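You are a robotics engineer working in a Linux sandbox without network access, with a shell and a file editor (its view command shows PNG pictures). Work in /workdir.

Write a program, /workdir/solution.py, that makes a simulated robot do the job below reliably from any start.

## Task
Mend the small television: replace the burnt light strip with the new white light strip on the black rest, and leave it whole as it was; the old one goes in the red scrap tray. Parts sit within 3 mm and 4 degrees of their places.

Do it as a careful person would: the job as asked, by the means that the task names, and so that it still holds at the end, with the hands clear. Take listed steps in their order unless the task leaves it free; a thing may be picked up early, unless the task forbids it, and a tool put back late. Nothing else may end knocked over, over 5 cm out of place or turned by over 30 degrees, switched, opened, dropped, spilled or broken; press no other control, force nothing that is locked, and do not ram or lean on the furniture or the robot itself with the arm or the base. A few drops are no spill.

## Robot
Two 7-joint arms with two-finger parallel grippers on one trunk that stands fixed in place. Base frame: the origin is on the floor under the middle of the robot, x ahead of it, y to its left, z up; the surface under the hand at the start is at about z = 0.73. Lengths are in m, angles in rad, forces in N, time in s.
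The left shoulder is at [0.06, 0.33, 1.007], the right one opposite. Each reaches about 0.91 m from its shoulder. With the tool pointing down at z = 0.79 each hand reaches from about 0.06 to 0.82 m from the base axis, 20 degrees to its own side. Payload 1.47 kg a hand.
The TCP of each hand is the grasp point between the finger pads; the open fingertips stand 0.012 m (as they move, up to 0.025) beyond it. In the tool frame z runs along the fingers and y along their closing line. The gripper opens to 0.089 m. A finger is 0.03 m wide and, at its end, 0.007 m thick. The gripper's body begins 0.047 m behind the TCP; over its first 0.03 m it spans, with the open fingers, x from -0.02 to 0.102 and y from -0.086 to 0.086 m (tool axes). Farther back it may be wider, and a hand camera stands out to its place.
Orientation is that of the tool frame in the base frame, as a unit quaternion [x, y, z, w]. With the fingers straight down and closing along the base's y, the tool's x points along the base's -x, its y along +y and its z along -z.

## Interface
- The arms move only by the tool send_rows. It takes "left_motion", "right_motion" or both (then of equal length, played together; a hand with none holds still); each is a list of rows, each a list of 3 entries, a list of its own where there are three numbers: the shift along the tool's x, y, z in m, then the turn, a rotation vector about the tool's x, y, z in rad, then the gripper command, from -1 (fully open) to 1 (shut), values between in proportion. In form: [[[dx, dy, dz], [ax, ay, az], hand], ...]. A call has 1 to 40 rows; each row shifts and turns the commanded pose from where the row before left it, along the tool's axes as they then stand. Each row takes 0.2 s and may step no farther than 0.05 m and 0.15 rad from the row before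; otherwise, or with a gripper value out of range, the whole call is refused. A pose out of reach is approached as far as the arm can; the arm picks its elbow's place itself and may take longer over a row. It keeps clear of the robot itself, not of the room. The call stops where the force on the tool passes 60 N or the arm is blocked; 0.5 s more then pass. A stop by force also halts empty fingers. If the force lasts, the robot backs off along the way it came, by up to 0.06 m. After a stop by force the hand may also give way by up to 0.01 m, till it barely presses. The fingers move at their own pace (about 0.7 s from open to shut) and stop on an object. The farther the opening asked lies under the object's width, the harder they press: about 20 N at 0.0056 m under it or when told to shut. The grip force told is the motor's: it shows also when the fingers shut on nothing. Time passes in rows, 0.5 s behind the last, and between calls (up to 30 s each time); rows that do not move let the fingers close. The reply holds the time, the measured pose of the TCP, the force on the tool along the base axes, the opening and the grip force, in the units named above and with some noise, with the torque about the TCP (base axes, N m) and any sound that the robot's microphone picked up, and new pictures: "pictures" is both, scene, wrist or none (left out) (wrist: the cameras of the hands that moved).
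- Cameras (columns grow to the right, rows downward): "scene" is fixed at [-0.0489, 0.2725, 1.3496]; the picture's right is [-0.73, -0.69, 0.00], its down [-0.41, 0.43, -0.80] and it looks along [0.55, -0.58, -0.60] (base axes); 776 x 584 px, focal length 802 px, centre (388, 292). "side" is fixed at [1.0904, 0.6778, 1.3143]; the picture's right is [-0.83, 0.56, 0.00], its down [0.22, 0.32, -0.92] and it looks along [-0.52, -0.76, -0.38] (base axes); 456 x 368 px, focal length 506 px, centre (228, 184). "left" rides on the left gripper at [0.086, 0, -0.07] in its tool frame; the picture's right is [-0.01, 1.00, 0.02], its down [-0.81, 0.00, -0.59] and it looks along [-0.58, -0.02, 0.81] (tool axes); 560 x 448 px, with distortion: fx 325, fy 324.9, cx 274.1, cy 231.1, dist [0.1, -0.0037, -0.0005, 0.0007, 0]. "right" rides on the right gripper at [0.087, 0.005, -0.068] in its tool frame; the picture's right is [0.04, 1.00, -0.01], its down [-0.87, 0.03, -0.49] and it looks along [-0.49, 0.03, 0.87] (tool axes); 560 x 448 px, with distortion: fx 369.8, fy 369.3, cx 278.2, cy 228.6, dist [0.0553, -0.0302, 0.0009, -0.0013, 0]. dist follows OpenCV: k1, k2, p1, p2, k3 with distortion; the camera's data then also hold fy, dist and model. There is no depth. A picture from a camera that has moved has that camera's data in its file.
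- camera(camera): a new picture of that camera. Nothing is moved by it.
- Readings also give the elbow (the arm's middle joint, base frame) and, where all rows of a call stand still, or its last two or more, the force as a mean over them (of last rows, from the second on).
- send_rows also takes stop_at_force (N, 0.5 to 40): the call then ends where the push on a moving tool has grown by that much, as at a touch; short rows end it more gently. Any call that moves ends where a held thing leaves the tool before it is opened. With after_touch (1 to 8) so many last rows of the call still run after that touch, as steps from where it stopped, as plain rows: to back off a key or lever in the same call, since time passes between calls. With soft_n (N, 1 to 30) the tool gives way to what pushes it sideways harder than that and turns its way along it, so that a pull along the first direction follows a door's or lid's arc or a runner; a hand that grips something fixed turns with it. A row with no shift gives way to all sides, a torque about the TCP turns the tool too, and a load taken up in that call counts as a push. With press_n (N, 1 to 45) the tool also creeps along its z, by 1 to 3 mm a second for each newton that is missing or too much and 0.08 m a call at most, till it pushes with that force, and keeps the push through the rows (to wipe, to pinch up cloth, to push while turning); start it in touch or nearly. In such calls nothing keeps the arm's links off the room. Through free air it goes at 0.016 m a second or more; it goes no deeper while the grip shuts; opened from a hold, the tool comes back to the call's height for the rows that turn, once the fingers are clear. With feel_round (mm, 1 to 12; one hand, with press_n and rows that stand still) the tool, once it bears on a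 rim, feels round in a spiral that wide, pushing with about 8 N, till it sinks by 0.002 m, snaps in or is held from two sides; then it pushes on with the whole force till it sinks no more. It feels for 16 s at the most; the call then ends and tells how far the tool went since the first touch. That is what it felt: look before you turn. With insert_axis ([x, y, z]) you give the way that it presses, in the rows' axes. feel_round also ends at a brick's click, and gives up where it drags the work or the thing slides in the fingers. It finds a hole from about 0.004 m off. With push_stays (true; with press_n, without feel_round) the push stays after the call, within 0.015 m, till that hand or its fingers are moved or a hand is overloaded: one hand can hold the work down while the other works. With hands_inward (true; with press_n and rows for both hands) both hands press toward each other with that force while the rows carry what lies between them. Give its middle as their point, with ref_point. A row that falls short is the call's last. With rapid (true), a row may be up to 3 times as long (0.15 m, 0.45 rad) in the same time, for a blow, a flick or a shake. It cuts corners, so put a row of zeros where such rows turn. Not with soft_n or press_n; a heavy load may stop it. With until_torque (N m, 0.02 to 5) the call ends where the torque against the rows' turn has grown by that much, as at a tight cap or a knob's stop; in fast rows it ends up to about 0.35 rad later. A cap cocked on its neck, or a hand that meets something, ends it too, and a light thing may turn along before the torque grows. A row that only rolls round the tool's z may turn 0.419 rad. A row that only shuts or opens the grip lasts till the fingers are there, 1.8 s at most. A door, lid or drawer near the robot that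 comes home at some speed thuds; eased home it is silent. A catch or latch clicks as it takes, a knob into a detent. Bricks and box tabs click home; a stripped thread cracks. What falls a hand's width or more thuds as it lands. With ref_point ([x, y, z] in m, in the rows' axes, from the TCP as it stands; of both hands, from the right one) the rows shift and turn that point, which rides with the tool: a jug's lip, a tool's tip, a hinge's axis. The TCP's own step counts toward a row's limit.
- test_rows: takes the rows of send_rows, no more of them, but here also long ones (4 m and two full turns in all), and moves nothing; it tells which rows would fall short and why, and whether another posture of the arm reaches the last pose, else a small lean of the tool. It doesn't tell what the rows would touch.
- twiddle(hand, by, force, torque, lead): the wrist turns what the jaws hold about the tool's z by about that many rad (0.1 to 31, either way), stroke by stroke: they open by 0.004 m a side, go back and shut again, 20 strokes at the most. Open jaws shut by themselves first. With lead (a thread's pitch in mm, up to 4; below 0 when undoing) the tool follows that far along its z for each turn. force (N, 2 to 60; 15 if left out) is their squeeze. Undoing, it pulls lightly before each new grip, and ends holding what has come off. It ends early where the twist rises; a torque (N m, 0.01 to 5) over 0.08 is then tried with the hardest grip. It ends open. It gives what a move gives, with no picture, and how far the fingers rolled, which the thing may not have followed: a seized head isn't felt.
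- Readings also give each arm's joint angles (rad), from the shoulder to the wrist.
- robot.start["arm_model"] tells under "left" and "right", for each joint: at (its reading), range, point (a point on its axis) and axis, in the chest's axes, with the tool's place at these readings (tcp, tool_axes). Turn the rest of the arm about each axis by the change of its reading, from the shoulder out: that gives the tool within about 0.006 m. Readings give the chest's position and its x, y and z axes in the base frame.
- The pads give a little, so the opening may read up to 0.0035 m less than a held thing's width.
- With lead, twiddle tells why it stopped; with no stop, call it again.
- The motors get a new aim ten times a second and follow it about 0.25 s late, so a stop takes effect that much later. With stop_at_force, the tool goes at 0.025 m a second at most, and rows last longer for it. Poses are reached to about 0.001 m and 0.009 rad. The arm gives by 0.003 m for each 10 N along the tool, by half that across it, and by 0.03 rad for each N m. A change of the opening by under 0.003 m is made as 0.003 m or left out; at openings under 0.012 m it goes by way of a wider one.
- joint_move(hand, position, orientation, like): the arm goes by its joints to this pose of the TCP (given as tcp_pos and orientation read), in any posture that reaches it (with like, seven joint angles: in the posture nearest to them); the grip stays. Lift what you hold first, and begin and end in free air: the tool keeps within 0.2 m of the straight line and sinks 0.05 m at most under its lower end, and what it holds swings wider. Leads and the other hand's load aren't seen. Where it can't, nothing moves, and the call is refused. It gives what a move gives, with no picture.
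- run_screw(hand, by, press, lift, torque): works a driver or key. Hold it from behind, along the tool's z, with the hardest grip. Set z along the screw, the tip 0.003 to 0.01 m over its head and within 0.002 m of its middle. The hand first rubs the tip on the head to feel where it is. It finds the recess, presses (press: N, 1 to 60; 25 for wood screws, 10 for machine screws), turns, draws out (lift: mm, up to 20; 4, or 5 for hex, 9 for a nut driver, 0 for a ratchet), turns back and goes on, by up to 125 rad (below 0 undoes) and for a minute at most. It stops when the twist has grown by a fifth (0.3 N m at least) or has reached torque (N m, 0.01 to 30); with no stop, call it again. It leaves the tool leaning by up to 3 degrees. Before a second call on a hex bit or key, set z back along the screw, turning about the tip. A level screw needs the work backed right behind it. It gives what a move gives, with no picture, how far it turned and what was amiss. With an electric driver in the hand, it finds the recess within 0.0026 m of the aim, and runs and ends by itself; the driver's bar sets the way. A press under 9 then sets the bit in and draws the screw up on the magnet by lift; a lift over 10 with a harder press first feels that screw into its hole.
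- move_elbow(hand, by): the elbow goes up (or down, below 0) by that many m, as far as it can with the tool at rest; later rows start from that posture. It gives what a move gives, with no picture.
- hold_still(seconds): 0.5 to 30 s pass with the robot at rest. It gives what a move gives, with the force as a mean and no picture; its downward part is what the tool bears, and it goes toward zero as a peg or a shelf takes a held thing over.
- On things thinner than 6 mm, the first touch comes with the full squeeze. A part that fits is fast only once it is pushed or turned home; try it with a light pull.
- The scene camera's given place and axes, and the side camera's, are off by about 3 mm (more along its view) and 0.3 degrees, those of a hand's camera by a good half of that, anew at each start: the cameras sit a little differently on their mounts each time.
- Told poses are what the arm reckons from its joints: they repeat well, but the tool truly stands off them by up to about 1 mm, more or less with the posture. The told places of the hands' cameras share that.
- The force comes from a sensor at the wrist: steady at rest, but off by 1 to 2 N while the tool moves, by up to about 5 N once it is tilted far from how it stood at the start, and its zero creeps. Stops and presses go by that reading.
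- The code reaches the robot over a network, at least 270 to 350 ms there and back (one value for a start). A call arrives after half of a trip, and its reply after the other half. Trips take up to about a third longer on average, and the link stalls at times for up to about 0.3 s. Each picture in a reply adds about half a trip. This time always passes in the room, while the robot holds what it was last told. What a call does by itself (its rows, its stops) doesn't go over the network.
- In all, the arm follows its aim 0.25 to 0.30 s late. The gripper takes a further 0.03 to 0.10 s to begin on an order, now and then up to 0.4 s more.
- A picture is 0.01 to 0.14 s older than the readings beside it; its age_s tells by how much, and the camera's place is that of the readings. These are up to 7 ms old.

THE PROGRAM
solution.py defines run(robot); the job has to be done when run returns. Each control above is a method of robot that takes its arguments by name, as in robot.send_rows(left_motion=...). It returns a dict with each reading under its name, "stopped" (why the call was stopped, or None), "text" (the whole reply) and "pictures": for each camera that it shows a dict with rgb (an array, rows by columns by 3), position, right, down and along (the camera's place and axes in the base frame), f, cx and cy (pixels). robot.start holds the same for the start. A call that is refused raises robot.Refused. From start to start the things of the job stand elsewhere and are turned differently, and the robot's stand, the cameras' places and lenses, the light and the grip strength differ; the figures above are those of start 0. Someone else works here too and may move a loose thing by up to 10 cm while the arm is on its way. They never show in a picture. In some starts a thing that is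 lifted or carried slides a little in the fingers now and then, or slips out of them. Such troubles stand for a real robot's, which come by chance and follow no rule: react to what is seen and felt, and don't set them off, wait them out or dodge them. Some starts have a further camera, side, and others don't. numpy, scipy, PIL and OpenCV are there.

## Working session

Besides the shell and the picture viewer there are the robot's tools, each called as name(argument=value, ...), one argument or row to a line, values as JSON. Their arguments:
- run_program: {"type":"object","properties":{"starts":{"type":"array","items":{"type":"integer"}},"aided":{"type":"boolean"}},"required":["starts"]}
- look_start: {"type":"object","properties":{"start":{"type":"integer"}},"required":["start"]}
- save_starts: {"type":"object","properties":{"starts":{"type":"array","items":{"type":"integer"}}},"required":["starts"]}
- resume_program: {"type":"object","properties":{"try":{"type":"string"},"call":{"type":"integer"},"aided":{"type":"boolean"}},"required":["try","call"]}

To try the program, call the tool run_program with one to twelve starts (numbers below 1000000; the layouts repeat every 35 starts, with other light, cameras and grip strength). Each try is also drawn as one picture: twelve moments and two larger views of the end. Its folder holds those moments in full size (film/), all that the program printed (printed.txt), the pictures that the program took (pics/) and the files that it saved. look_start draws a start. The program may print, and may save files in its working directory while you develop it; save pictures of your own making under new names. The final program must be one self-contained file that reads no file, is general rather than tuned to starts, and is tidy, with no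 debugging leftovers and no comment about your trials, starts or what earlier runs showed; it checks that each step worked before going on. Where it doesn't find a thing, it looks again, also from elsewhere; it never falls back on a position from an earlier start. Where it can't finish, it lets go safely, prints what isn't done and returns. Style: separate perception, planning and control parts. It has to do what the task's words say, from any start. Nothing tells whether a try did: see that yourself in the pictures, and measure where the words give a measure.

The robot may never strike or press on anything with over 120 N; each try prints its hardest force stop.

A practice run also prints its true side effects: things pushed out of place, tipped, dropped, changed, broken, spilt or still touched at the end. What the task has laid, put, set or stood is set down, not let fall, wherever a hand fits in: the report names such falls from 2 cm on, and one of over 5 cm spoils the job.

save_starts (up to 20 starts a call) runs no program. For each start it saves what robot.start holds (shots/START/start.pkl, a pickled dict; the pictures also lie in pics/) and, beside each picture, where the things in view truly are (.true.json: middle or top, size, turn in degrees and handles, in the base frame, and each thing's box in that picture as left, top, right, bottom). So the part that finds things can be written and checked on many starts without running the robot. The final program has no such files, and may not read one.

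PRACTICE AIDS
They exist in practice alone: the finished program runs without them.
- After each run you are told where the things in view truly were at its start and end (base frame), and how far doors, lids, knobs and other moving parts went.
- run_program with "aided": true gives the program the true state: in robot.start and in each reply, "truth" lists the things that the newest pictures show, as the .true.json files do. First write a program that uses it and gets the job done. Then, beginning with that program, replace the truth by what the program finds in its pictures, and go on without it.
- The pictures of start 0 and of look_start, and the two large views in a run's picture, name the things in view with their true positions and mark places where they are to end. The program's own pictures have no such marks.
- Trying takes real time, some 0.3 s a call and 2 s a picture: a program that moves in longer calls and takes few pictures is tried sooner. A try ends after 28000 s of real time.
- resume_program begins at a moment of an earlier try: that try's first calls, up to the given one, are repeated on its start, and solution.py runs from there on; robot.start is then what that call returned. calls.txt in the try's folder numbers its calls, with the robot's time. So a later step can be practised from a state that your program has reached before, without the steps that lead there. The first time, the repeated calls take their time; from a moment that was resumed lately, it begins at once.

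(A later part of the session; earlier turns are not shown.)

```bash
cd /workdir && cat src/60_skills.py
```

```text
# =============================================================================
# Skills: each joins perception, planning and control, and raises Trouble if it didn't work
# =============================================================================

TWISTS = (0.12, -0.12) * 4 + (0,)    # they break a post's friction on its pin
FEELING_OFFSETS = 0.002 * np.array([(0, 0), (1, 0), (-1, 0), (0, 1), (0, -1), (1, 1), (-1, -1), (1, -1), (-1, 1), (0, 0)])


@dataclass
class Hold:
    hand: str
    part: Part
    grip: np.ndarray    # the tool's pose in the part's frame


def required(result, complaint):
    if result is None:
        raise Trouble(complaint)
    return result


def lies_at(part, place):
    distance, angle = difference(part.pose, place)
    return distance < 0.005 and angle < 0.03


class Worker:
    def __init__(self, robot):
        self.hands = Hands(robot)
        self.planner = Planner(robot.start, self.hands)
        self.bench = self.hold = None

    def use(self, bench, views):
        self.bench = bench
        bench.map_mat(views)
        self.planner.use(bench)

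    def idle_hands(self):
        return [hand for hand in HANDS if not (self.hold and self.hold.hand == hand)]

    # --- Going places ---

    def go(self, hand, *poses, step=0.035):
        if self.hands.move(hand, *poses, step=step):
            raise Trouble(f"the {hand} hand was stopped on its way")

    def travel(self, hand, target, opening=None, has_priority=True):
        """Bring an empty hand to a pose, over the parts and past the other arm."""
        opening = self.hands.asked_openings[hand] if opening is None else opening
        route = self.planner.route(hand, target, opening, self.planner.body(OTHER[hand]))
        if route is None and has_priority and not self.hold:
            wished = required(self.planner.route(hand, target, opening), f"the {hand} hand has no way to its place")
            self.draw_back(OTHER[hand], wished.swept)
            route = self.planner.route(hand, target, opening, self.planner.body(OTHER[hand]))
        required(route, f"the {hand} hand has no free way")
        if difference(self.hands.aims[hand], route.leave)[0] > 0.005 and self.hands.move(hand, route.leave):
            self.hands.move(hand, shift(0.06) @ route.leave)    # away from the robot's own body
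            raise Trouble(f"the {hand} hand couldn't rise straight up")
        self.hands.set_opening(hand, opening)
        if any(self.hands.swing(hand, *station) for station in route.stations):
            raise Trouble(f"the {hand} hand was stopped on its way")
        if max(difference(self.hands.aims[hand], target)) > 0.004:
            self.go(hand, target)

    def draw_back(self, hand, room):
        """Have an idle hand leave a room as best it can; whether it is clear of it."""
        if gap_between(room, self.planner.body(hand)) < ARM_GAP:
            pose = self.planner.waiting_pose(hand, room)
            if pose is not None:
                self.travel(hand, pose, has_priority=False)
        return gap_between(room, self.planner.body(hand)) >= ARM_GAP

    def make_way(self, hand, swept):
        """Have an idle hand leave the room that the other arm is about to sweep."""
        if not self.draw_back(hand, swept):
            raise Trouble(f"the {hand} hand can't make way")

    # --- Looking ---

    def look(self, camera):
        view = self.hands.look(camera)
        for hand in HANDS:
            if hand != camera:
                view.hide_boxes(self.hands.tool(hand), hand_boxes(self.hands.opening(hand)), 0.004)
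                view.hide_balls(self.planner.arms[hand].link_balls(self.hands.joints(hand)))
        return view

    def choose_view(self, points, hands=None, keep_out=NOTHING, unlike=()):
        """An idle hand, and a pose from which it can see these points."""
        if self.hold:
            keep_out = np.vstack([self.planner.body(self.hold.hand), keep_out])
        choice = self.planner.viewpoint(hands or self.idle_hands(), points, keep_out, unlike)
        return required(choice, "no camera can get a view")

    def look_from(self, hand, tool):
        self.travel(hand, tool)
        return self.look(hand)

    def view_of(self, points, **wishes):
        return self.look_from(*self.choose_view(points, **wishes))

    def freedom(self, part):
        if isinstance(part, (Post, Tray)):
            return LEVEL_AT_HEIGHT + ANY_SIZE * isinstance(part, Tray)
        return LEVEL if part in self.bench.in_set and not isinstance(part, Panel) else ANY_POSE

    def track(self, part, view, partly=False, radius=0.03, leniency=0.05):
        """Update a part's pose if the view shows it at or near the place where it is thought to be."""
        sighting = best_sighting(part, [view], [part.pose], self.freedom(part), 0.006, leniency, partly)
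        pose = sighting.pose if sighting else self.scan(part, [view], part.pose, radius)
        if pose is not None:
            self.bench.note(part, pose)
        return pose is not None

    def scan(self, part, views, near, radius, leniency=0.0):
        """Search pictures for a part within a radius; its pose, or None."""
        sighting = hunt(part, views, self.bench.guesses(part, views, near, radius), self.freedom(part), leniency)
        return sighting and facing(sighting.pose, near)

    def locate(self, part):
        """Find a part anew: round its last place from two sides, then all over the mat."""
        if isinstance(part, Post):
            return self.locate_post(part)
        last = self.bench.on_table(part, self.bench.case.pose) if part.pose is None else part.pose
        round_set = [self.bench.on_table(part, self.bench.case.pose @ shift(x, y))
                     for x, y in ((-0.17, 0), (-0.15, -0.25), (-0.15, 0.25), (0.03, -0.28), (0.03, 0.3))]
        eyes = []
        for place in [last, last] + round_set:
            with contextlib.suppress(Trouble):
                view = self.view_of(part.corners(place, margin=0.07), unlike=eyes[-1:])
                near = pose_of(last[:3, :3], (*place[:2, 3], last[2, 3]))
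                pose = self.scan(part, [view], near, 0.2 if eyes else 0.12, leniency=0.2)
                eyes.append(view.eye)
                if pose is not None:
                    pose = self.scan(part, [self.view_of(part.corners(pose, margin=0.02))], pose, 0.08)
                if pose is not None:
                    return self.bench.note(part, pose)
        raise Trouble(f"the {part.name} is nowhere to be seen")

    def locate_post(self, post):
        """Find a stray post in the case, and see from two sides how it lies."""
        def middle_in(view):
            guesses = self.bench.guesses(post, [view], post.pose, np.inf)
            nearest = min(guesses, key=lambda guess: difference(guess, post.pose)[0], default=None)
            if nearest is None:
                self.planner.vain_eyes.append(view.eye)
            return apply(required(nearest, "the post is nowhere to be seen"), post.middle)

        self.bench.take_from_set(post)
        post.pose = level(middle_in(self.inspect(self.bench.case)) - post.middle, yaw_of(post.pose))
        hand, tool = self.choose_view(post.corners(margin=0.03))
        first = self.look_from(hand, tool)
        views = first, self.view_of(post.corners(margin=0.03), hands=[hand], unlike=[first.eye])
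        post.pose = measure_post(post, views, [middle_in(view) for view in views])

    def inspect(self, part):
        """Have an idle hand see exactly where a part is; returns the view."""
        view = self.view_of(part.corners(margin=0.015))
        if not self.track(part, view):
            self.locate(part)
            view = self.view_of(part.corners(margin=0.015))
        return view

    # --- Taking parts ---

    def hover(self, part, choose, opening):
        """Bring a hand to just above a part and take a last look. `choose` gives the hand, its pose on the part
        and whatever else; it is asked again whenever the part turns out to lie elsewhere."""
        for leniency in (0.05, 0.1, 0.2, 0.3):
            choice = required(choose(), f"no hand can get at the {part.name}")
            (hand, grip), planned = choice[:2], part.pose
            self.make_way(OTHER[hand], self.planner.bodies_at(hand, [planned @ grip, raised(planned @ grip, HOVER)], opening))
            self.travel(hand, raised(planned @ grip, HOVER), opening)
            self.hands.tare(hand)
            view, case = self.look(hand), self.bench.case
            if not isinstance(part, Panel) and case.covers(planned[:3, 3]) and not self.track(case, view):
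                self.locate(case)
            elif not self.track(part, view, partly=True, leniency=leniency):
                self.locate(part)
            elif np.all(difference(planned, part.pose) < np.array([0.01, 0.1])):
                self.make_way(OTHER[hand], self.planner.bodies_at(hand, [part.pose @ grip], opening))
                return choice
        raise Trouble(f"the {part.name} doesn't show where it was seen before")

    def pick(self, part, choose):
        choice = self.hover(part, choose, open_width(part))
        self.grasp(part, *choice[:2])
        return choice

    def grasp(self, part, hand, grip):
        """Feel the way down to a grip from above it, and shut the fingers."""
        target = part.pose @ grip
        is_panel = isinstance(part, Panel)    # its low frame needs the fingers right on its sheet
        deeper = 0.006 if is_panel else 0.001 * len(self.planner.tried_grips) * isinstance(part, Strip)
        self.planner.tried_grips.append(target)
        self.go(hand, raised(target, 0.018))
        if self.hands.touch(hand, raised(target, -deeper), force=2.5) or self.hands.load(hand) < -1.5:
            if self.hands.tool(hand)[2, 3] > target[2, 3] + 0.004:
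                raise Trouble(f"something keeps the fingers from the {part.name}")
            self.go(hand, raised(target, self.hands.tool(hand)[2, 3] - target[2, 3] + 0.0015))
        self.hands.set_opening(hand, 0.0)
        self.hold = Hold(hand, part, grip)
        if not is_panel:
            self.hold.grip = inverse(part.pose) @ raised(target, self.hands.tool(hand)[2, 3] - target[2, 3])
        self.hands.heard()
        self.check_hold()

    def is_holding(self):
        return -0.004 < self.hands.opening(self.hold.hand) - self.hold.part.grip_width < 0.005

    def check_hold(self):
        """Bring the held part's pose up to date; if it isn't held, see where it lies."""
        hand, part, grip = vars(self.hold).values()
        pose = self.hands.aims[hand] @ inverse(grip)
        if not self.is_holding():
            part.pose = self.bench.fallen(part, pose)
            self.release()
            self.locate(part)
            raise Trouble(f"the {part.name} isn't between the fingers")
        part.pose = pose

    def twist_off(self):
        """Draw the held post gently off its pin with quick twists to and fro. It is free once it has risen
        and pulls no more; else it is eased back and False is returned."""
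        hand, post, grip = vars(self.hold).values()
        seated, start = post.pose, self.hands.aims[hand]
        for height in np.minimum(np.arange(0.005, 0.02, 0.001), 0.011):
            self.hands.strain({hand: [raised(seated, height) @ turn(Z, angle) @ grip for angle in TWISTS]})
            if self.hands.tool(hand)[2, 3] > start[2, 3] + 0.0045 and self.hands.load(hand) < 1.2:
                self.check_hold()
                self.bench.take_from_set(post)
                return True
        self.hands.strain({hand: [start]}, rows=6)
        return False

    def lift_off(self):
        """Raise the held screen off the case, its far side a little ahead and giving way to any sideways push first,
        so that it doesn't wedge. If it pulls with much more than its weight, it is eased back and False is returned."""
        hand, screen, grip = vars(self.hold).values()
        start = self.hands.aims[hand]
        held_side = np.sign(grip[0, 3]) * screen.pose[:3, 0]
        aim = turn_about(screen.pose[:3, 3] + screen.half[0] * held_side, np.cross(Z, held_side), 0.035) @ start
        for stage in range(30):
            sideways = self.hands.force(hand)[:2]
            aim = shift(*0.0005 * sideways, 0.003 if np.linalg.norm(sideways) < 0.9 else 0.0008) @ aim
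            self.hands.strain({hand: [aim]})
            if not self.is_holding() or aim[2, 3] > start[2, 3] + 0.029:
                break
            if stage >= 3 and self.hands.load(hand) > 5.5:
                self.hands.strain({hand: [start]}, rows=6)
                return False
        self.check_hold()
        return True

    def pry(self, prop, outward):
        """Draw the held corner of the screen up against the other hand's prop; whether the catch let go."""
        hand, screen, _ = vars(self.hold).values()
        helper, start = OTHER[hand], self.hands.aims[hand]
        waiting, near = (screen.pose @ pose for pose in approach_to(prop, outward))
        outward, corner = screen.pose[:3, :3] @ outward, screen.pose[:3, :2] @ np.sign(prop[:2, 3])
        self.travel(helper, waiting, 0.0)
        try:
            self.go(helper, near, step=0.02)
            self.hands.touch(helper, shift(*-0.014 * outward) @ near, force=2.5, step=0.001)
            propped, up, down = self.hands.aims[helper], 0.006, 0.0
            for stage in range(20):
                squeeze = (0.0015 + 0.001 * stage) * outward
                peeled = turn(np.cross(corner, Z), 0.025 + 0.0015 * stage) @ start
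                self.hands.strain({hand: [pose_of(peeled[:3, :3], start[:3, 3] + squeeze + up * Z)],
                                   helper: [shift(*-squeeze - down * Z) @ propped]}, rows=2 if stage else 4)
                rise, slid = self.hands.tool(hand)[2, 3] - start[2, 3], propped[2, 3] - self.hands.tool(helper)[2, 3]
                if "pop" in self.hands.heard():
                    return True
                if stage > 2 and rise > 0.004 and self.hands.load(hand) < 3.5:    # it was loose already
                    return self.hands.opening(hand) > screen.grip_width / 2
                # The corner is kept a little off the table, and the prop at the verge of sliding.
                up += 0.001 + 0.7 * (0.0045 - rise)
                down += 0.0008 + 0.5 * (0.0004 * stage - slid)
            return False
        finally:
            risen = raised(start, max(0.002, self.hands.tool(hand)[2, 3] - start[2, 3]))
            self.hands.strain({hand: [risen], helper: [near]}, rows=5)
            self.hands.move(helper, waiting, step=0.02)

    # --- Moving and placing parts ---

    def move_held(self, *poses, step=0.025):
        """Move the held part through these poses."""
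        hand, part, grip = vars(self.hold).values()
        self.make_way(OTHER[hand], self.planner.carry_room(hand, part, grip, list(poses)))
        self.bench.take_from_set(part)
        stopped = self.hands.move(hand, *(pose @ grip for pose in poses), step=step)
        self.check_hold()
        if stopped:
            raise Trouble(f"the {part.name} was stopped on its way")

    def carry(self, goal):
        """Bring the held part to just above a place."""
        part = self.hold.part
        self.move_held(raised(part.pose, 0.004), raised(part.pose, 0.01), *self.planner.carry_path(part, goal))

    def see(self, part, view, close_up=False):
        """Take a part's pose from a view; with a strip also that of the case, of which a close-up may show too little."""
        if isinstance(part, Strip) and not self.track(self.bench.case, view, partly=True) and not close_up:
            raise Trouble("the case isn't where it was")
        if not self.track(part, view) and not self.track(part, view, leniency=0.05 + 0.02 * len(self.planner.vain_eyes)):
            self.planner.vain_eyes.append(view.eye)
            raise Trouble(f"the {part.name} doesn't show where it should be")

    def see_held(self, view, close_up=False):
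        """Take from a view how the part sits in the fingers."""
        hand, part, grip = vars(self.hold).values()
        self.see(part, view, close_up)
        seen = inverse(part.pose) @ self.hands.tool(hand)
        if difference(seen, grip)[0] > 0.015:
            self.planner.vain_eyes.append(view.eye)
            self.check_hold()
            raise Trouble(f"the {part.name} doesn't show where the fingers took it")
        self.hold.grip = seen

    def lower(self, goal):
        """Lower the held part until it bears, and tell how far above the goal that is."""
        hand, part, grip = vars(self.hold).values()
        self.hands.touch(hand, raised(goal @ grip, -0.006))
        self.check_hold()
        return part.pose[2, 3] - goal[2, 3]

    def set_down(self, place):
        """Lay the held part down in a place and see that it lies there; returns the hand, which is then above it."""
        hand, part, _ = vars(self.hold).values()
        if not part.covers(place[:3, 3]) or tilt_of(part.pose) > 0.03:
            self.carry(place)
        self.move_held(raised(place, max(0.012, part.pose[2, 3] - place[2, 3])), step=0.012)
        if self.lower(place) > 0.008:
            raise Trouble(f"something lies where the {part.name} is to go")
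        part.pose = place
        self.release()
        if not self.track(part, self.look(hand), partly=True):
            self.inspect(part)
        if difference(part.pose, place)[0] > 0.02:
            raise Trouble(f"the {part.name} doesn't lie where it was put")
        return hand

    def stand_up(self, post, place):
        """Stand a toppled post in a place."""
        hand, grip, goal = required(self.planner.righting(post, place), "no hand can stand the post up again")
        self.make_way(OTHER[hand], self.planner.carry_room(hand, post, grip, [post.pose]))
        self.travel(hand, raised(post.pose @ grip, HOVER), open_width(post))
        self.hands.tare(hand)
        self.grasp(post, hand, grip)
        self.move_held(raised(post.pose, 0.025), raised(goal, 0.025), raised(goal, 0.008))
        self.lower(goal)
        self.release()
        self.locate(post)
        if tilt_of(post.pose) > 0.1:
            raise Trouble("the post doesn't stand")

    def feel_in(self, seat, entry, slack, camera=None):
        """Lower the held part into a seat, given in the case's frame; whether it went in. It enters at the height `entry`,
        and is in once it bears lower than `slack`. A camera lines it up first; if it lands on top, it is tried a little aside."""
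        case, part, top = self.bench.case, self.hold.part, entry
        for offset in FEELING_OFFSETS:
            aim = seat @ shift(*offset)
            for gap in (0.007, 0.004) if camera else ():
                self.move_held(raised(case.pose @ aim, top + gap), step=0.008)
                self.see_held(self.look(camera), close_up=True)
            self.move_held(raised(case.pose @ aim, top + 0.003), step=0.005)
            short = self.lower(case.pose @ aim)
            if short < slack + min(top - entry, entry / 5):
                return True
            top = max(top, short + 0.0002)    # landing on top tells the true height
            self.move_held(raised(part.pose, top - short + 0.004), step=0.004)
        return False

    def insert(self, seat, entry, slack, camera):
        if not self.feel_in(seat, entry, slack, camera):
            raise Trouble(f"the {self.hold.part.name} doesn't go into its seat")

    def leave_in_seat(self, seat, camera):
        """Let go of an inserted part, and see that it lies in its seat."""
        case, part = self.bench.case, self.hold.part
        self.release()
        self.see(part, self.look(camera))
        if not lies_at(part, case.pose @ seat):
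            raise Trouble(f"the {part.name} doesn't lie in its seat")
        self.bench.put_in_set(part, seat)

    @contextlib.contextmanager
    def or_put_back(self):
        """If what is done with the held part fails, it goes back to where it lay."""
        origin = self.hold.part.pose
        try:
            yield
        except Trouble:
            if self.hold and (not isinstance(self.hold.part, Post) or self.twist_off()):
                self.set_down(origin)
            raise

    def press(self, hand, most_force, steer, motions=(np.eye(4),)):
        """Press down harder and harder, and ease off again; whether a catch was heard to take.
        At each stage the hand goes as far sideways as `steer` tells, and through the `motions`."""
        aim = start = self.hands.aims[hand]
        give, clicked = self.planner.arms[hand].give(start), "snap" in self.hands.heard()
        for _ in range(30):
            if clicked or -self.hands.load(hand) > most_force or self.hands.tool(hand)[2, 3] < start[2, 3] - 0.01:
                break
            aim = shift(*steer()[:2], -0.002) @ aim
            against_give = shift(*give * (aim[2, 3] - self.hands.tool(hand)[2, 3]))
            stopped = self.hands.strain({hand: [against_give @ motion @ aim for motion in motions]})
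            clicked = "snap" in self.hands.heard()
            if stopped:
                break
        self.hands.strain({hand: [raised(start, self.hands.tool(hand)[2, 3] - start[2, 3])]}, rows=3)
        return clicked

    def twist_on(self, most_force):
        """Work the held post onto its pin, giving way sideways; whether it clicked. If not, it is eased back."""
        hand, post, _ = vars(self.hold).values()
        start, twists = self.hands.aims[hand], [turn_about(post.pose[:3, 3], Z, angle) for angle in TWISTS]
        clicked = self.press(hand, most_force, lambda: 0.0003 * self.hands.force(hand), twists)
        if not clicked:
            self.hands.strain({hand: [start]}, rows=4)
        self.check_hold()
        return clicked

    def push_home(self, part, spot, most_force):
        """Press on a spot of a part with a fingertip, which is kept from straying; whether it clicked."""
        hand, pose = self.hover(part, lambda: self.planner.fingertip_on(part, spot), 0.0)
        target = part.pose @ pose
        self.go(hand, raised(target, 0.014))
        self.hands.touch(hand, raised(target, -0.008))
        clicked = self.press(hand, most_force, lambda: 0.6 * (target - self.hands.tool(hand))[:3, 3])
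        self.hands.move(hand, raised(target, HOVER))
        return clicked

    def release(self):
        hand, part, _ = vars(self.hold).values()
        self.hold = None
        self.hands.set_opening(hand, open_width(part))
        self.go(hand, raised(self.hands.aims[hand], 0.02), raised(self.hands.aims[hand], HOVER))

    def let_go(self):
        """Set down whatever is held, right where it is."""
        if self.hold:
            with contextlib.suppress(Trouble):
                part = self.hold.part
                self.lower(raised(part.pose, self.bench.table - part.corners()[:, 2].min()))
                self.release()

    def stand_back(self):
        """Let go, and take both hands well away from the parts and from each other."""
        self.let_go()
        for hand in self.idle_hands() if self.bench else ():
            with contextlib.suppress(Trouble):
                self.travel(hand, self.planner.resting_pose(hand))
```

```bash
cd /workdir && sed -n 280,520p runs/065_start732/log.txt | cut -c1-190
```

```text
  197 send_ r21 t418 p[0.5423, -0.4555, 0.7807] F[0.09, 0.18, 3.16] w0.0135 q3=-0.01 q7=2.05 ['heard: snap']
  198 send_ r6 t420 p[0.5424, -0.4555, 0.7807] F[-1.83, 0.37, 4.06] w0.0135 q3=-0.01 q7=2.05 
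  199 send_ r2 t422 p[0.5423, -0.4555, 0.7807] F[-0.03, 0.13, 0.11] w0.0280 q3=-0.01 q7=2.05 
  200 send_ r3 t424 p[0.5435, -0.4559, 0.8404] F[-0.4, 0.0, -0.2] w0.0280 q3=-0.02 q7=2.05 
== step 11 put back the diffuser: call 200 t424 cpu 31
  201 send_ r2 t426 p[0.5428, -0.4556, 0.8841] F[-0.2, 0.4, 0.1] w0.0280 q3=-0.02 q7=2.05 
  202 send_ r2 t427 p[0.543, -0.456, 0.883] F[-0.31, 0.34, -0.16] w0.0307 q3=-0.02 q7=2.05 
  203 joint r t429 p[0.7025, -0.1173, 0.8839] F[0.4, 0.3, 0.2] w0.0307 q3=0.01 q7=2.62 
  204 send_ r1 t431 p[0.7019, -0.1184, 0.8617] F[-0.4, 0.5, -0.1] w0.0307 q3=0.01 q7=2.62 
  205 send_ r1 t434 p[0.702, -0.1184, 0.8836] F[-0.3, 0.3, -0.2] w0.0307 q3=0.00 q7=2.62 
  206 joint r t437 p[0.5833, -0.5009, 0.9383] F[-0.2, 0.6, 0.1] w0.0307 q3=-0.00 q7=1.57 
  207 joint l t440 p[0.5119, -0.1678, 0.9969] F[0.2, -0.3, 0.1] w0.0000 q3=0.03 q7=-1.79 
  208 look left
     saw case [ 0.5998 -0.4476  0.7761] [-42.6   0.    0. ] size 0.9869 n190 0.81 moved [-1.3  0.6  0.6] ERR [-0.2  0.4  0.3] -0.6
  209 joint l t445 p[0.5828, 0.1579, 0.9391] F[0.3, -0.5, 0.1] w0.0000 q3=-0.02 q7=-1.57 
  210 joint r t447 p[0.7023, -0.1163, 0.8829] F[-0.1, 0.5, -0.4] w0.0307 q3=0.03 q7=2.63 
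  211 send_ r1 t449 p[0.7024, -0.1173, 0.8633] F[-0.1, 0.5, 0.2] w0.0307 q3=0.02 q7=2.63 
  212 look right
     saw diffuser [ 0.7567 -0.168   0.7846] [-42.2  -0.9   0.2] size 0.9869 n127 1.00 moved [-0.2 -0.2  0. ] ERR [-2.4 -2.8  1.2] -0.2
  213 send_ r2 t452 p[0.7017, -0.1177, 0.8204] F[0.2, 0.4, 0.2] w0.0307 q3=0.02 q7=2.62 
  214 send_ r17 t456 p[0.7018, -0.1178, 0.7985] F[-0.3, 0.3, 0.7] w0.0307 q3=0.02 q7=2.62 ['touch']
  215 send_ r1 t457 p[0.7017, -0.1181, 0.8001] F[-0.2, 0.6, 0.4] w0.0307 q3=0.02 q7=2.62 
  216 send_ r2 t459 p[0.7017, -0.1181, 0.8001] F[-0.26, 0.46, 0.14] w0.0088 q3=0.02 q7=2.62 
  217 send_ r17 t463 p[0.5437, -0.397, 0.8337] F[-0.2, 0.5, -1.6] w0.0092 q3=-0.13 q7=2.15 
  218 joint l t467 p[0.5119, -0.1677, 0.9969] F[0.4, -0.2, 0.0] w0.0000 q3=0.04 q7=-1.78 
  219 look left
     MISSED diffuser [ 0.6022 -0.4445  0.8182] [-42.6   1.2   0.7] size 0.9869 n80 0.66 moved [3.2 3.1 0.8] ERR [1.4 0.4 5.8] 0.4
     saw diffuser [ 0.6159 -0.4618  0.7868] [-42.5   2.4   0.5] size 0.9869 n117 1.00 moved [-0.1  0.1  0.2] ERR [ 15.2 -17.  -25.6] 0.5
  220 joint l t471 p[0.5827, 0.1593, 0.939] F[0.1, -0.5, 0.2] w0.0000 q3=-0.02 q7=-1.58 
  221 send_ r17 t476 p[0.7009, -0.1178, 0.8279] F[-0.5, 0.1, -2.1] w0.0092 q3=0.01 q7=2.62 
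  222 send_ r1 t477 p[0.7008, -0.1178, 0.8276] F[-0.3, 0.1, -2.2] w0.0092 q3=0.01 q7=2.62 
  223 send_ r23 t482 p[0.7018, -0.1171, 0.8004] F[-0.5, 0.6, 0.3] w0.0088 q3=0.00 q7=2.62 ['touch']
     short diffuser 0.4
  224 send_ r2 t484 p[0.7017, -0.1179, 0.8001] F[-0.37, 0.39, 0.05] w0.0305 q3=0.00 q7=2.62 
  225 send_ r3 t485 p[0.701, -0.1175, 0.8606] F[-0.1, 0.4, -0.5] w0.0305 q3=-0.00 q7=2.62 
  226 look right
     saw diffuser [ 0.7571 -0.1672  0.7846] [-42.1  -0.8   0.3] size 0.9869 n125 1.00 moved [0.3 0.7 2.1] ERR [-3.  -3.1  1.2] -0.1
TROUBLE put back the diffuser -> the diffuser doesn't show where the fingers took it
Couldn't put back the diffuser: the diffuser doesn't show where the fingers took it.
  227 send_ l9 t488 p[0.3447, 0.2368, 1.0783] F[0.6, 0.1, -0.3] w0.0000 q3=-0.01 q7=-1.57 
  228 send_ r1 t490 p[0.701, -0.1181, 0.8827] F[0.0, 0.3, -0.3] w0.0305 q3=-0.01 q7=2.62 
  229 joint r t492 p[0.3593, -0.3468, 1.0786] F[0.1, 0.3, -0.1] w0.0305 q3=0.01 q7=1.56 
== step 11 put back the diffuser: call 229 t492 cpu 33
  230 joint r t496 p[0.702, -0.1174, 0.884] F[0.0, -0.1, -0.1] w0.0305 q3=0.02 q7=-0.52 
  231 send_ r1 t497 p[0.7022, -0.1173, 0.8626] F[-0.3, 0.2, -0.1] w0.0305 q3=0.02 q7=-0.52 
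  232 send_ r1 t500 p[0.7019, -0.1177, 0.8827] F[-0.2, 0.2, 0.1] w0.0305 q3=0.02 q7=-0.52 
  233 joint r t502 p[0.5826, -0.5012, 0.9392] F[-0.2, 0.2, -0.1] w0.0305 q3=-0.00 q7=-0.00 
  234 joint l t508 p[0.5779, -0.2006, 1.0328] F[0.2, -0.1, 0.1] w0.0000 q3=-0.02 q7=2.15 
  235 look left
     saw case [ 0.5996 -0.4486  0.7756] [-42.7   0.    0. ] size 0.9869 n197 0.87 moved [-0.2 -0.9 -0.5] ERR [-0.4 -0.6 -0.1] -0.7
  236 joint l t511 p[0.5826, 0.158, 0.9389] F[0.0, -0.2, -0.1] w0.0000 q3=-0.01 q7=1.57 
  237 joint r t513 p[0.7032, -0.1153, 0.8831] F[-0.2, 1.0, 0.5] w0.0305 q3=0.01 q7=-0.52 
  238 send_ r1 t515 p[0.7029, -0.1166, 0.8632] F[-0.4, 0.3, 0.2] w0.0305 q3=0.01 q7=-0.52 
  239 look right
     saw diffuser [ 0.7603 -0.164   0.784 ] [-42.2  -0.3  -0.1] size 0.9869 n134 1.00 moved [ 3.2  3.1 -0.6] ERR [ 0.2 -0.   0.6] -0.2
  240 send_ r2 t517 p[0.7047, -0.1141, 0.8192] F[-0.7, 0.2, -0.4] w0.0305 q3=0.01 q7=-0.51 
  241 send_ r17 t522 p[0.7053, -0.1139, 0.7983] F[-0.3, 0.2, 0.8] w0.0305 q3=0.01 q7=-0.51 ['touch']
  242 send_ r1 t523 p[0.7053, -0.1141, 0.7993] F[0.0, 0.5, 0.3] w0.0305 q3=0.01 q7=-0.51 
  243 send_ r2 t525 p[0.7053, -0.1139, 0.7999] F[-0.14, 0.44, 0.67] w0.0088 q3=0.01 q7=-0.51 
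  244 send_ r17 t530 p[0.5442, -0.3976, 0.8328] F[-0.4, 0.8, -1.9] w0.0095 q3=-0.08 q7=-0.99 
  245 joint l t533 p[0.5787, -0.1998, 1.0325] F[0.1, -0.7, 0.0] w0.0000 q3=0.01 q7=2.16 
  246 look left
     MISSED diffuser [ 0.5986 -0.4486  0.8135] [-43.3  -2.1  -0.2] size 0.9869 n57 0.38 moved [-0.7 -0.3 -3.2] ERR [ 0.4 -0.4 11.2] -0.3
     saw diffuser [ 0.592  -0.4398  0.7975] [-38.1  -0.7   5.9] size 0.9869 n111 0.82 moved [ 2.3 -4.5 -5.4] ERR [-5.6  9.  -4.8] 4.9
  247 joint l t537 p[0.5822, 0.1587, 0.9393] F[0.2, -0.4, -0.1] w0.0000 q3=-0.01 q7=1.57 
  248 send_ r17 t542 p[0.7056, -0.1152, 0.8259] F[-0.2, 0.3, -1.9] w0.0092 q3=0.04 q7=-0.49 
  249 send_ r1 t543 p[0.7052, -0.114, 0.8267] F[-0.5, 0.3, -2.1] w0.0092 q3=0.04 q7=-0.49 
  250 send_ r22 t547 p[0.7059, -0.1139, 0.8023] F[-0.8, 0.2, 1.2] w0.0088 q3=0.04 q7=-0.50 ['touch']
     short diffuser 2.8
  251 send_ r2 t549 p[0.7046, -0.1136, 0.8021] F[-0.44, 0.3, -0.02] w0.0305 q3=0.04 q7=-0.50 
  252 send_ r3 t550 p[0.7051, -0.1144, 0.8627] F[-0.2, 0.3, 0.7] w0.0305 q3=0.05 q7=-0.50 
  253 look right
     saw diffuser [ 0.7585 -0.1671  0.7835] [-42.   -0.3  -1. ] size 0.9869 n120 0.86 moved [-1.9 -3.   0.8] ERR [-2.7 -3.1 -1.9] -0.0
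TROUBLE put back the diffuser -> the diffuser doesn't show where the fingers took it
Couldn't put back the diffuser: the diffuser doesn't show where the fingers took it.
  254 joint l t554 p[0.345, 0.2364, 1.079] F[0.1, 0.0, 0.0] w0.0000 q3=0.00 q7=-0.00 
  255 send_ r1 t555 p[0.7045, -0.1144, 0.8834] F[-0.3, 0.4, 0.6] w0.0305 q3=0.05 q7=-0.50 
  256 joint r t558 p[0.3588, -0.3469, 1.0787] F[-0.4, 0.3, -0.1] w0.0305 q3=-0.01 q7=0.01 
== step 11 put back the diffuser: call 256 t558 cpu 36
  257 joint r t562 p[0.6895, -0.1329, 0.883] F[-0.4, 0.3, 0.2] w0.0305 q3=0.04 q7=-0.52 
  258 send_ r1 t564 p[0.6899, -0.1318, 0.8609] F[-0.3, 0.1, 0.1] w0.0305 q3=0.04 q7=-0.52 
  259 send_ r1 t566 p[0.689, -0.1316, 0.8826] F[-0.3, 0.8, 0.1] w0.0305 q3=0.04 q7=-0.52 
  260 joint r t568 p[0.5807, -0.5032, 0.938] F[-0.1, -0.5, -0.4] w0.0305 q3=-0.01 q7=0.00 
  261 joint l t572 p[0.3886, -0.1967, 1.0335] F[0.1, -0.1, 0.5] w0.0000 q3=0.13 q7=1.68 
  262 look left
     MISSED case [ 0.5997 -0.4509  0.7796] [-41.2   0.    0. ] size 0.9869 n55 0.25 moved [ 0.1 -2.4  4. ] ERR [-53.3 -49.9   3.8] -9.2
     MISSED case [ 0.6302 -0.4385  0.7747] [-32.3  -0.   -0. ] size 0.9869 n144 0.55 moved [-0.2  0.3  0.3] ERR [-22.8 -37.5  -1.1] -0.3
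  263 send_ r5 t576 p[0.662, -0.4982, 1.0725] F[-0.4, 0.2, -0.4] w0.0305 q3=-0.06 q7=0.50 
  264 look right
     MISSED case [ 0.6391 -0.4234  0.7762] [-31.9   0.    0. ] size 0.9869 n111 0.41 moved [0.5 2.4 0.6] ERR [-13.9 -22.4   0.5] 0.1
  265 joint r t581 p[0.4577, -0.4968, 1.0739] F[0.1, 0.7, 0.1] w0.0305 q3=0.01 q7=-1.40 
  266 look right
     saw case [ 0.652  -0.4021  0.7751] [-31.8  -0.    0. ] size 0.9869 n213 0.99 moved [ 0.1  0.1 -0.3] ERR [-1.  -1.1 -0.6] 0.2
  267 joint r t586 p[0.6161, -0.3801, 0.9559] F[-0.5, 0.2, -0.2] w0.0305 q3=0.11 q7=0.47 
  268 look right
     MISSED case [ 0.7289 -0.4229  0.7816] [-27.1  -0.   -0. ] size 0.9869 n68 0.36 moved [-0.6  0.3 15.6] ERR [ 75.9 -21.9   5.8] 4.9
  269 send_ r6 t590 p[0.5799, -0.4264, 1.0239] F[-0.7, -0.2, -0.3] w0.0305 q3=-0.06 q7=0.52 
  270 look right
     MISSED case [ 0.4088 -0.1648  0.7779] [-133.1   -0.     0. ] size 0.9869 n69 0.37 moved [-237.2  267.8    2.3] ERR [-244.2  236.2    2.1] 78.9
  271 joint r t594 p[0.3061, -0.5019, 1.1314] F[-0.5, 0.4, 0.1] w0.0305 q3=-0.01 q7=0.25 
  272 look right
     MISSED case [ 0.3505 -0.4434  0.7835] [-39.5  -0.   -0. ] size 0.9869 n78 0.37 moved [ 0.2 -0.  -1.6] ERR [-302.5  -42.4    7.8] -7.5
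  273 joint r t599 p[0.7067, -0.2005, 1.0278] F[-0.1, 0.3, 0.0] w0.0305 q3=0.00 q7=0.98 
  274 look right
     MISSED case [ 0.7587 -0.1736  0.7716] [-42.   0.   0.] size 0.9869 n81 0.35 moved [-1.6  2.4 -4. ] ERR [105.7 227.4  -4.1] -10.0
  275 joint r t605 p[0.3467, -0.5786, 1.0028] F[-0.5, 0.3, -0.1] w0.0305 q3=-0.01 q7=0.21 
  276 look right
     MISSED case [ 0.4335 -0.7413  0.7774] [-123.2    0.    -0. ] size 0.9869 n90 0.31 moved [ 103.  -126.3    1.8] ERR [-219.5 -340.3    1.7] 88.8
  277 joint r t609 p[0.7186, -0.3422, 1.0503] F[0.0, -0.1, -0.1] w0.0305 q3=0.04 q7=-1.31 
  278 look right
     MISSED case [ 0.7606 -0.1455  0.7716] [-40.6   0.    0. ] size 0.9869 n82 0.37 moved [ 0.   3.7 -4. ] ERR [107.6 255.5  -4.1] -8.6
TROUBLE put back the diffuser -> the case is nowhere to be seen
Couldn't put back the diffuser: the case is nowhere to be seen.
  279 joint l t614 p[0.3456, 0.2367, 1.079] F[0.1, 0.0, 0.0] w0.0000 q3=0.01 q7=-0.00 
  280 joint r t616 p[0.3595, -0.3466, 1.0794] F[-0.6, 0.1, 0.4] w0.0305 q3=0.01 q7=-1.58 
== step 11 put back the diffuser: call 280 t616 cpu 46
  281 joint r t620 p[0.6901, -0.1326, 0.8834] F[-0.6, 0.4, -0.1] w0.0305 q3=0.01 q7=-0.52 
  282 send_ r1 t622 p[0.6903, -0.1314, 0.8607] F[-0.5, 0.4, 0.1] w0.0305 q3=0.01 q7=-0.52 
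  283 send_ r1 t624 p[0.6896, -0.1319, 0.8831] F[-0.5, 0.3, -0.4] w0.0305 q3=0.01 q7=-0.52 
  284 joint r t625 p[0.582, -0.502, 0.9385] F[-0.4, 0.5, -0.3] w0.0305 q3=0.01 q7=-0.00 
  285 joint l t628 p[0.3884, -0.1974, 1.0329] F[0.2, -0.1, 0.4] w0.0000 q3=0.11 q7=1.67 
  286 look left
     MISSED case [ 0.5999 -0.4509  0.7793] [-41.   0.   0.] size 0.9869 n49 0.20 moved [ 0.3 -2.3  3.7] ERR [-53.1 -49.9   3.5] -9.0
     MISSED case [ 0.6309 -0.4387  0.7743] [-32.2  -0.   -0. ] size 0.9869 n143 0.47 moved [-1.5  1.2  1.8] ERR [-22.1 -37.7  -1.4] -0.2
  287 send_ r5 t632 p[0.6634, -0.4981, 1.0733] F[-0.4, 0.5, -0.2] w0.0305 q3=-0.04 q7=0.50 
  288 look right
     MISSED case [ 0.6393 -0.4229  0.7755] [-32.   0.   0.] size 0.9869 n104 0.36 moved [-0.7  1.4 -0.1] ERR [-13.7 -21.9  -0.3] 0.0
  289 joint r t637 p[0.4578, -0.4961, 1.0743] F[0.2, 0.5, 0.0] w0.0305 q3=0.01 q7=-1.39 
  290 look right
     saw case [ 0.6518 -0.402   0.7755] [-31.8  -0.   -0. ] size 0.9869 n214 1.00 moved [ 0.  0. -0.] ERR [-1.2 -1.  -0.2] 0.2
  291 joint r t642 p[0.6161, -0.38, 0.9564] F[-0.7, 0.4, 0.3] w0.0305 q3=0.11 q7=0.46 
  292 look right
     MISSED case [ 0.7275 -0.4226  0.7857] [-26.9   0.    0. ] size 0.9869 n69 0.37 moved [ 0.3  0.4 -2. ] ERR [ 74.5 -21.6   9.9] 5.1
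  293 send_ r6 t646 p[0.5798, -0.4255, 1.0244] F[-0.2, 0.4, -0.3] w0.0305 q3=-0.06 q7=0.52 
  294 look right
     MISSED case [ 0.6458 -0.4276  0.7714] [-32.4  -0.    0. ] size 0.9869 n48 0.44 moved [-0.1  5.  -4.2] ERR [ -7.2 -26.6  -4.3] -0.4
  295 joint r t650 p[0.3063, -0.5018, 1.1313] F[-0.3, 0.5, 0.5] w0.0305 q3=-0.01 q7=0.26 
  296 look right
     MISSED case [ 0.3311 -0.4369  0.7722] [-74.   0.   0.] size 0.9869 n78 0.35 moved [-0.1  0.1 -1.4] ERR [-321.9  -35.9   -3.5] -42.0
  297 joint r t655 p[0.7065, -0.2001, 1.028] F[-0.6, 0.5, -0.4] w0.0305 q3=0.01 q7=0.99 
  298 look right
     MISSED case [ 0.7585 -0.1737  0.7712] [-42.   0.  -0.] size 0.9869 n84 0.38 moved [11.5 -9.9 -4.4] ERR [105.5 227.3  -4.5] -10.0
  299 joint r t661 p[0.3463, -0.5784, 1.003] F[-0.2, 0.7, -0.1] w0.0305 q3=-0.01 q7=0.20 
  300 look right
     MISSED case [ 0.3913 -0.7216  0.7914] [-124.1    0.     0. ] size 0.9869 n62 0.29 moved [-0.   0.1  0.2] ERR [-261.7 -320.6   15.7] 87.9
  301 joint r t667 p[0.718, -0.3433, 1.0505] F[-0.3, 0.6, 0.2] w0.0305 q3=0.01 q7=-1.32 
  302 look right
     MISSED case [ 0.7719 -0.1543  0.7665] [-42.   0.   0.] size 0.9869 n70 0.31 moved [-3.4  8.4 -9.1] ERR [118.9 246.7  -9.2] -10.0
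TROUBLE put back the diffuser -> the case is nowhere to be seen
Couldn't put back the diffuser: the case is nowhere to be seen.
  303 joint l t672 p[0.3448, 0.237, 1.0788] F[0.3, -0.2, 0.0] w0.0000 q3=0.00 q7=-0.01 
  304 joint r t675 p[0.3595, -0.3465, 1.0781] F[-0.4, 0.3, 0.1] w0.0305 q3=-0.00 q7=-1.58 
== step 11 put back the diffuser: call 304 t675 cpu 57
  305 joint r t678 p[0.6891, -0.1327, 0.8834] F[-0.4, 0.7, -0.4] w0.0305 q3=0.01 q7=-0.53 
  306 send_ r1 t680 p[0.69, -0.1323, 0.8611] F[-0.1, 0.6, -0.2] w0.0305 q3=0.01 q7=-0.52 
  307 send_ r1 t683 p[0.6899, -0.1316, 0.8827] F[-0.4, 0.7, 0.1] w0.0305 q3=0.01 q7=-0.52 
  308 joint r t685 p[0.5812, -0.5021, 0.9383] F[-0.4, 0.9, -0.2] w0.0305 q3=0.01 q7=-0.00 
  309 joint l t688 p[0.5782, -0.2016, 1.0316] F[0.2, -0.2, 0.0] w0.0000 q3=0.05 q7=2.17 
  310 look left
     MISSED case [ 0.5978 -0.4508  0.7758] [-43.1   0.    0. ] size 0.9869 n42 0.17 moved [-1.8 -2.2  0.2] ERR [-55.2 -49.8   0.1] -11.1
     MISSED case [ 0.6212 -0.4584  0.7726] [-32.4  -0.   -0. ] size 0.9869 n117 0.40 moved [ 2.9 -7.8 -3. ] ERR [-31.8 -57.4  -3.1] -0.4
  311 send_ r5 t692 p[0.6631, -0.4986, 1.0719] F[-0.3, 0.8, 0.2] w0.0305 q3=-0.05 q7=0.50 
  312 look right
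     MISSED case [ 0.6393 -0.4233  0.7757] [-31.9  -0.   -0. ] size 0.9869 n114 0.47 moved [-0.7  1.   0.1] ERR [-13.7 -22.3  -0. ] 0.1
  313 joint r t697 p[0.4576, -0.4966, 1.0734] F[-0.3, 0.5, -0.1] w0.0305 q3=0.02 q7=-1.40 
  314 look right
     saw case [ 0.652  -0.4021  0.7749] [-31.8  -0.   -0. ] size 0.9869 n214 1.00 moved [ 0.2  0.1 -0.6] ERR [-1.  -1.1 -0.8] 0.2
  315 joint r t702 p[0.6152, -0.3809, 0.9553] F[-0.2, 0.5, 0.0] w0.0305 q3=0.12 q7=0.48 
  316 look right
     MISSED case [ 0.7225 -0.429   0.7831] [-32.9  -0.    0. ] size 0.9869 n68 0.37 moved [-0.4  0.9  3.2] ERR [ 69.5 -28.    7.3] -0.9
  317 send_ r6 t707 p[0.58, -0.4265, 1.0243] F[-0.3, 0.8, 0.2] w0.0305 q3=0.05 q7=0.54 
  318 look right
     MISSED case [ 0.6463 -0.4286  0.7734] [-32.  -0.   0.] size 0.9869 n50 0.38 moved [ 0.4  4.  -2.2] ERR [ -6.7 -27.6  -2.3] -0.0
  319 joint r t711 p[0.3061, -0.5025, 1.1308] F[-0.4, 0.4, 0.2] w0.0305 q3=-0.01 q7=0.25 
  320 look right
     MISSED case [ 0.2731 -0.5769  0.7868] [-31.1   0.    0. ] size 0.9869 n83 0.36 moved [ 0.1 -1.2 -0.5] ERR [-379.9 -175.9   11. ] 0.9
  321 send_ l8 t716 p[0.5207, 0.0296, 0.9387] F[0.0, 0.0, 0.0] w0.0000 q3=-0.03 q7=1.56 
  322 joint r t720 p[0.707, -0.2003, 1.0278] F[-0.2, 0.5, -0.1] w0.0305 q3=0.02 q7=0.99 
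  323 look right
     MISSED case [ 0.7584 -0.1734  0.7717] [-42.   0.  -0.] size 0.9869 n80 0.37 moved [11.4 -9.6 -3.9] ERR [105.4 227.6  -4. ] -10.0
  324 joint r t726 p[0.3466, -0.5781, 1.0024] F[-0.2, 0.3, 0.0] w0.0305 q3=-0.00 q7=0.19 
  325 look right
     MISSED case [ 0.33   -0.6045  0.7972] [-33.2   0.    0. ] size 0.9869 n60 0.40 moved [2.7 3.1 8.6] ERR [-323.  -203.5   21.5] -1.2
  326 joint r t730 p[0.7185, -0.3418, 1.0499] F[-0.6, 0.2, -0.3] w0.0305 q3=0.03 q7=-1.31 
  327 look right
     MISSED case [ 0.7725 -0.1535  0.7665] [-41.9   0.    0. ] size 0.9869 n68 0.30 moved [-1.3  7.9 -9.1] ERR [119.5 247.5  -9.3] -9.9
TROUBLE put back the diffuser -> the case is nowhere to be seen
Couldn't put back the diffuser: the case is nowhere to be seen.
  328 joint l t734 p[0.345, 0.237, 1.0786] F[0.0, 0.2, 0.0] w0.0000 q3=0.00 q7=-0.01 
  329 joint r t736 p[0.3596, -0.3467, 1.0784] F[-0.4, 0.1, -0.1] w0.0305 q3=0.00 q7=-1.57 
== step 11 put back the diffuser: call 329 t736 cpu 67
  330 joint r t739 p[0.6903, -0.1316, 0.8832] F[-0.3, 0.4, 0.0] w0.0305 q3=0.01 q7=-0.53 
  331 send_ r1 t740 p[0.6897, -0.1318, 0.8599] F[-0.5, 0.2, -0.5] w0.0305 q3=0.01 q7=-0.53 
  332 send_ r1 t742 p[0.6897, -0.1318, 0.8846] F[-0.7, 0.4, -0.2] w0.0305 q3=0.01 q7=-0.53 
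  333 joint r t745 p[0.521, -0.6301, 0.939] F[-0.5, 0.3, 0.2] w0.0305 q3=-0.03 q7=-0.01 
  334 joint l t748 p[0.4393, -0.2412, 1.164] F[-0.1, 0.1, 0.3] w0.0000 q3=0.03 q7=0.35 
  335 look left
     MISSED case [ 0.6017 -0.4515  0.7748] [-41.4   0.    0. ] size 0.9869 n47 0.10 moved [ 2.1 -2.9 -0.8] ERR [-51.3 -50.5  -1. ] -9.4
     MISSED case [ 0.6172 -0.4632  0.7721] [-31.9  -0.   -0. ] size 0.9869 n96 0.36 moved [ 1.4 -6.8 -3.5] ERR [-35.8 -62.2  -3.7] 0.1
  336 joint r t752 p[0.6633, -0.4972, 1.0729] F[-0.2, 0.4, -0.1] w0.0305 q3=0.01 q7=0.52 
  337 look right
     saw case [ 0.6525 -0.4018  0.776 ] [-31.9  -0.    0. ] size 0.9869 n212 0.99 moved [ 0. -0.  0.] ERR [-0.5 -0.8  0.3] 0.1
  338 send_ r4 t756 p[0.6871, -0.4636, 1.0505] F[-0.2, 0.5, 0.1] w0.0305 q3=-0.04 q7=0.96 
  339 look right
     saw case [ 0.6527 -0.4014  0.7758] [-31.9  -0.    0. ] size 0.9869 n207 0.99 moved [-0.  0. -0.] ERR [-0.3 -0.4  0. ] 0.1
TROUBLE put back the diffuser -> the case has been moved
Couldn't put back the diffuser: the case has been moved.
  340 joint l t759 p[0.3449, 0.2365, 1.079] F[0.5, -0.2, 0.3] w0.0000 q3=0.01 q7=-0.00 
  341 joint r t762 p[0.359, -0.3473, 1.0792] F[-0.5, 0.7, 0.0] w0.0305 q3=0.02 q7=1.55 
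== step 11 put back the diffuser: call 341 t762 cpu 70
  342 joint r t765 p[0.7327, -0.133, 0.9744] F[-0.6, 0.7, -0.5] w0.0305 q3=0.02 q7=1.26 
  343 look right
     saw diffuser [ 0.7607 -0.1644  0.7861] [-42.    1.8  -2.1] size 0.9869 n179 1.00 moved [2.2 2.6 2.6] ERR [-0.3 -0.9  0.8] -0.0
  344 send_ r14 t770 p[0.705, -0.1145, 0.8611] F[-0.4, 0.4, 0.2] w0.0305 q3=0.36 q7=-0.36 
  345 look right
     saw diffuser [ 0.7617 -0.1633  0.7865] [-42.1   1.7  -2.2] size 0.9869 n136 1.00 moved [1.  1.1 0.4] ERR [0.7 0.3 1.1] -0.1
  346 send_ r2 t772 p[0.7063, -0.1128, 0.8186] F[-0.5, 0.4, 0.2] w0.0305 q3=0.35 q7=-0.35 
  347 send_ r16 t777 p[0.7071, -0.1126, 0.7969] F[-0.2, 0.6, 0.6] w0.0307 q3=0.34 q7=-0.34 ['touch']
  348 send_ r1 t778 p[0.7072, -0.1125, 0.798] F[-0.4, 0.1, 0.3] w0.0305 q3=0.34 q7=-0.34 
  349 send_ r2 t779 p[0.7073, -0.1124, 0.7982] F[-0.1, 0.12, 0.46] w0.0088 q3=0.34 q7=-0.34 
  350 send_ r5 t781 p[0.7007, -0.1157, 0.8341] F[-0.2, 1.1, 0.1] w0.0000 q3=0.38 q7=-0.36 ['stopped in row 5 (right hand): the held thing left the tool; the commanded pose is now the measure
  351 send_ r2 t783 p[0.7008, -0.1158, 0.8344] F[-0.44, 0.47, -0.01] w0.0307 q3=0.37 q7=-0.36 
  352 send_ r3 t784 p[0.7006, -0.1159, 0.8936] F[-0.4, 0.6, 0.3] w0.0307 q3=0.38 q7=-0.38 
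  353 joint r t788 p[0.7343, -0.134, 1.0248] F[-0.3, 0.5, -0.2] w0.0307 q3=-0.02 q7=1.20 
  354 look right
     saw diffuser [ 0.7612 -0.167   0.7853] [-42.5   3.8  -2.5] size 0.9869 n166 1.00 moved [0. 0. 0.] ERR [ 0.3 -0.6  0.9] 0.5
  355 send_ r3 t793 p[0.7321, -0.1327, 0.9266] F[0.0, 0.5, -0.2] w0.0307 q3=-0.03 q7=1.29 
  356 look right
     saw diffuser [ 0.7609 -0.1666  0.7844] [-42.5   3.9  -2.3] size 0.9869 n248 1.00 moved [0. 0. 0.] ERR [ 0.1 -0.3  0.1] 0.5
TROUBLE put back the diffuser -> the diffuser isn't between the fingers
Couldn't put back the diffuser: the diffuser isn't between the fingers.
  357 joint r t798 p[0.359, -0.3466, 1.0794] F[-0.4, 0.3, -0.2] w0.0307 q3=0.02 q7=1.56 
== step 11 put back the diffuser: call 357 t798 cpu 76
  358 joint r t801 p[0.7322, -0.1317, 0.9257] F[-0.3, 0.3, 0.5] w0.0307 q3=-0.01 q7=1.30 
  359 look right
     saw diffuser [ 0.7611 -0.1667  0.7845] [-42.5   3.8  -2.3] size 0.9869 n248 1.00 moved [ 0.2 -0.1  0.1] ERR [ 0.3 -0.4  0.2] 0.5
  360 send_ r14 t806 p[0.7061, -0.1156, 0.8565] F[-0.7, 0.2, 0.6] w0.0307 q3=0.35 q7=-0.33 
  361 look right
     saw diffuser [ 0.7617 -0.1659  0.7851] [-42.5   3.5  -2.3] size 0.9869 n140 1.00 moved [0.6 0.8 0.6] ERR [0.8 0.5 0.7] 0.5
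  362 send_ r2 t808 p[0.7063, -0.1154, 0.8149] F[-0.2, 0.4, 0.1] w0.0307 q3=0.33 q7=-0.31 
  363 send_ r17 t813 p[0.7068, -0.1144, 0.794] F[-0.7, 0.2, 0.7] w0.0307 q3=0.33 q7=-0.31 ['touch']
```

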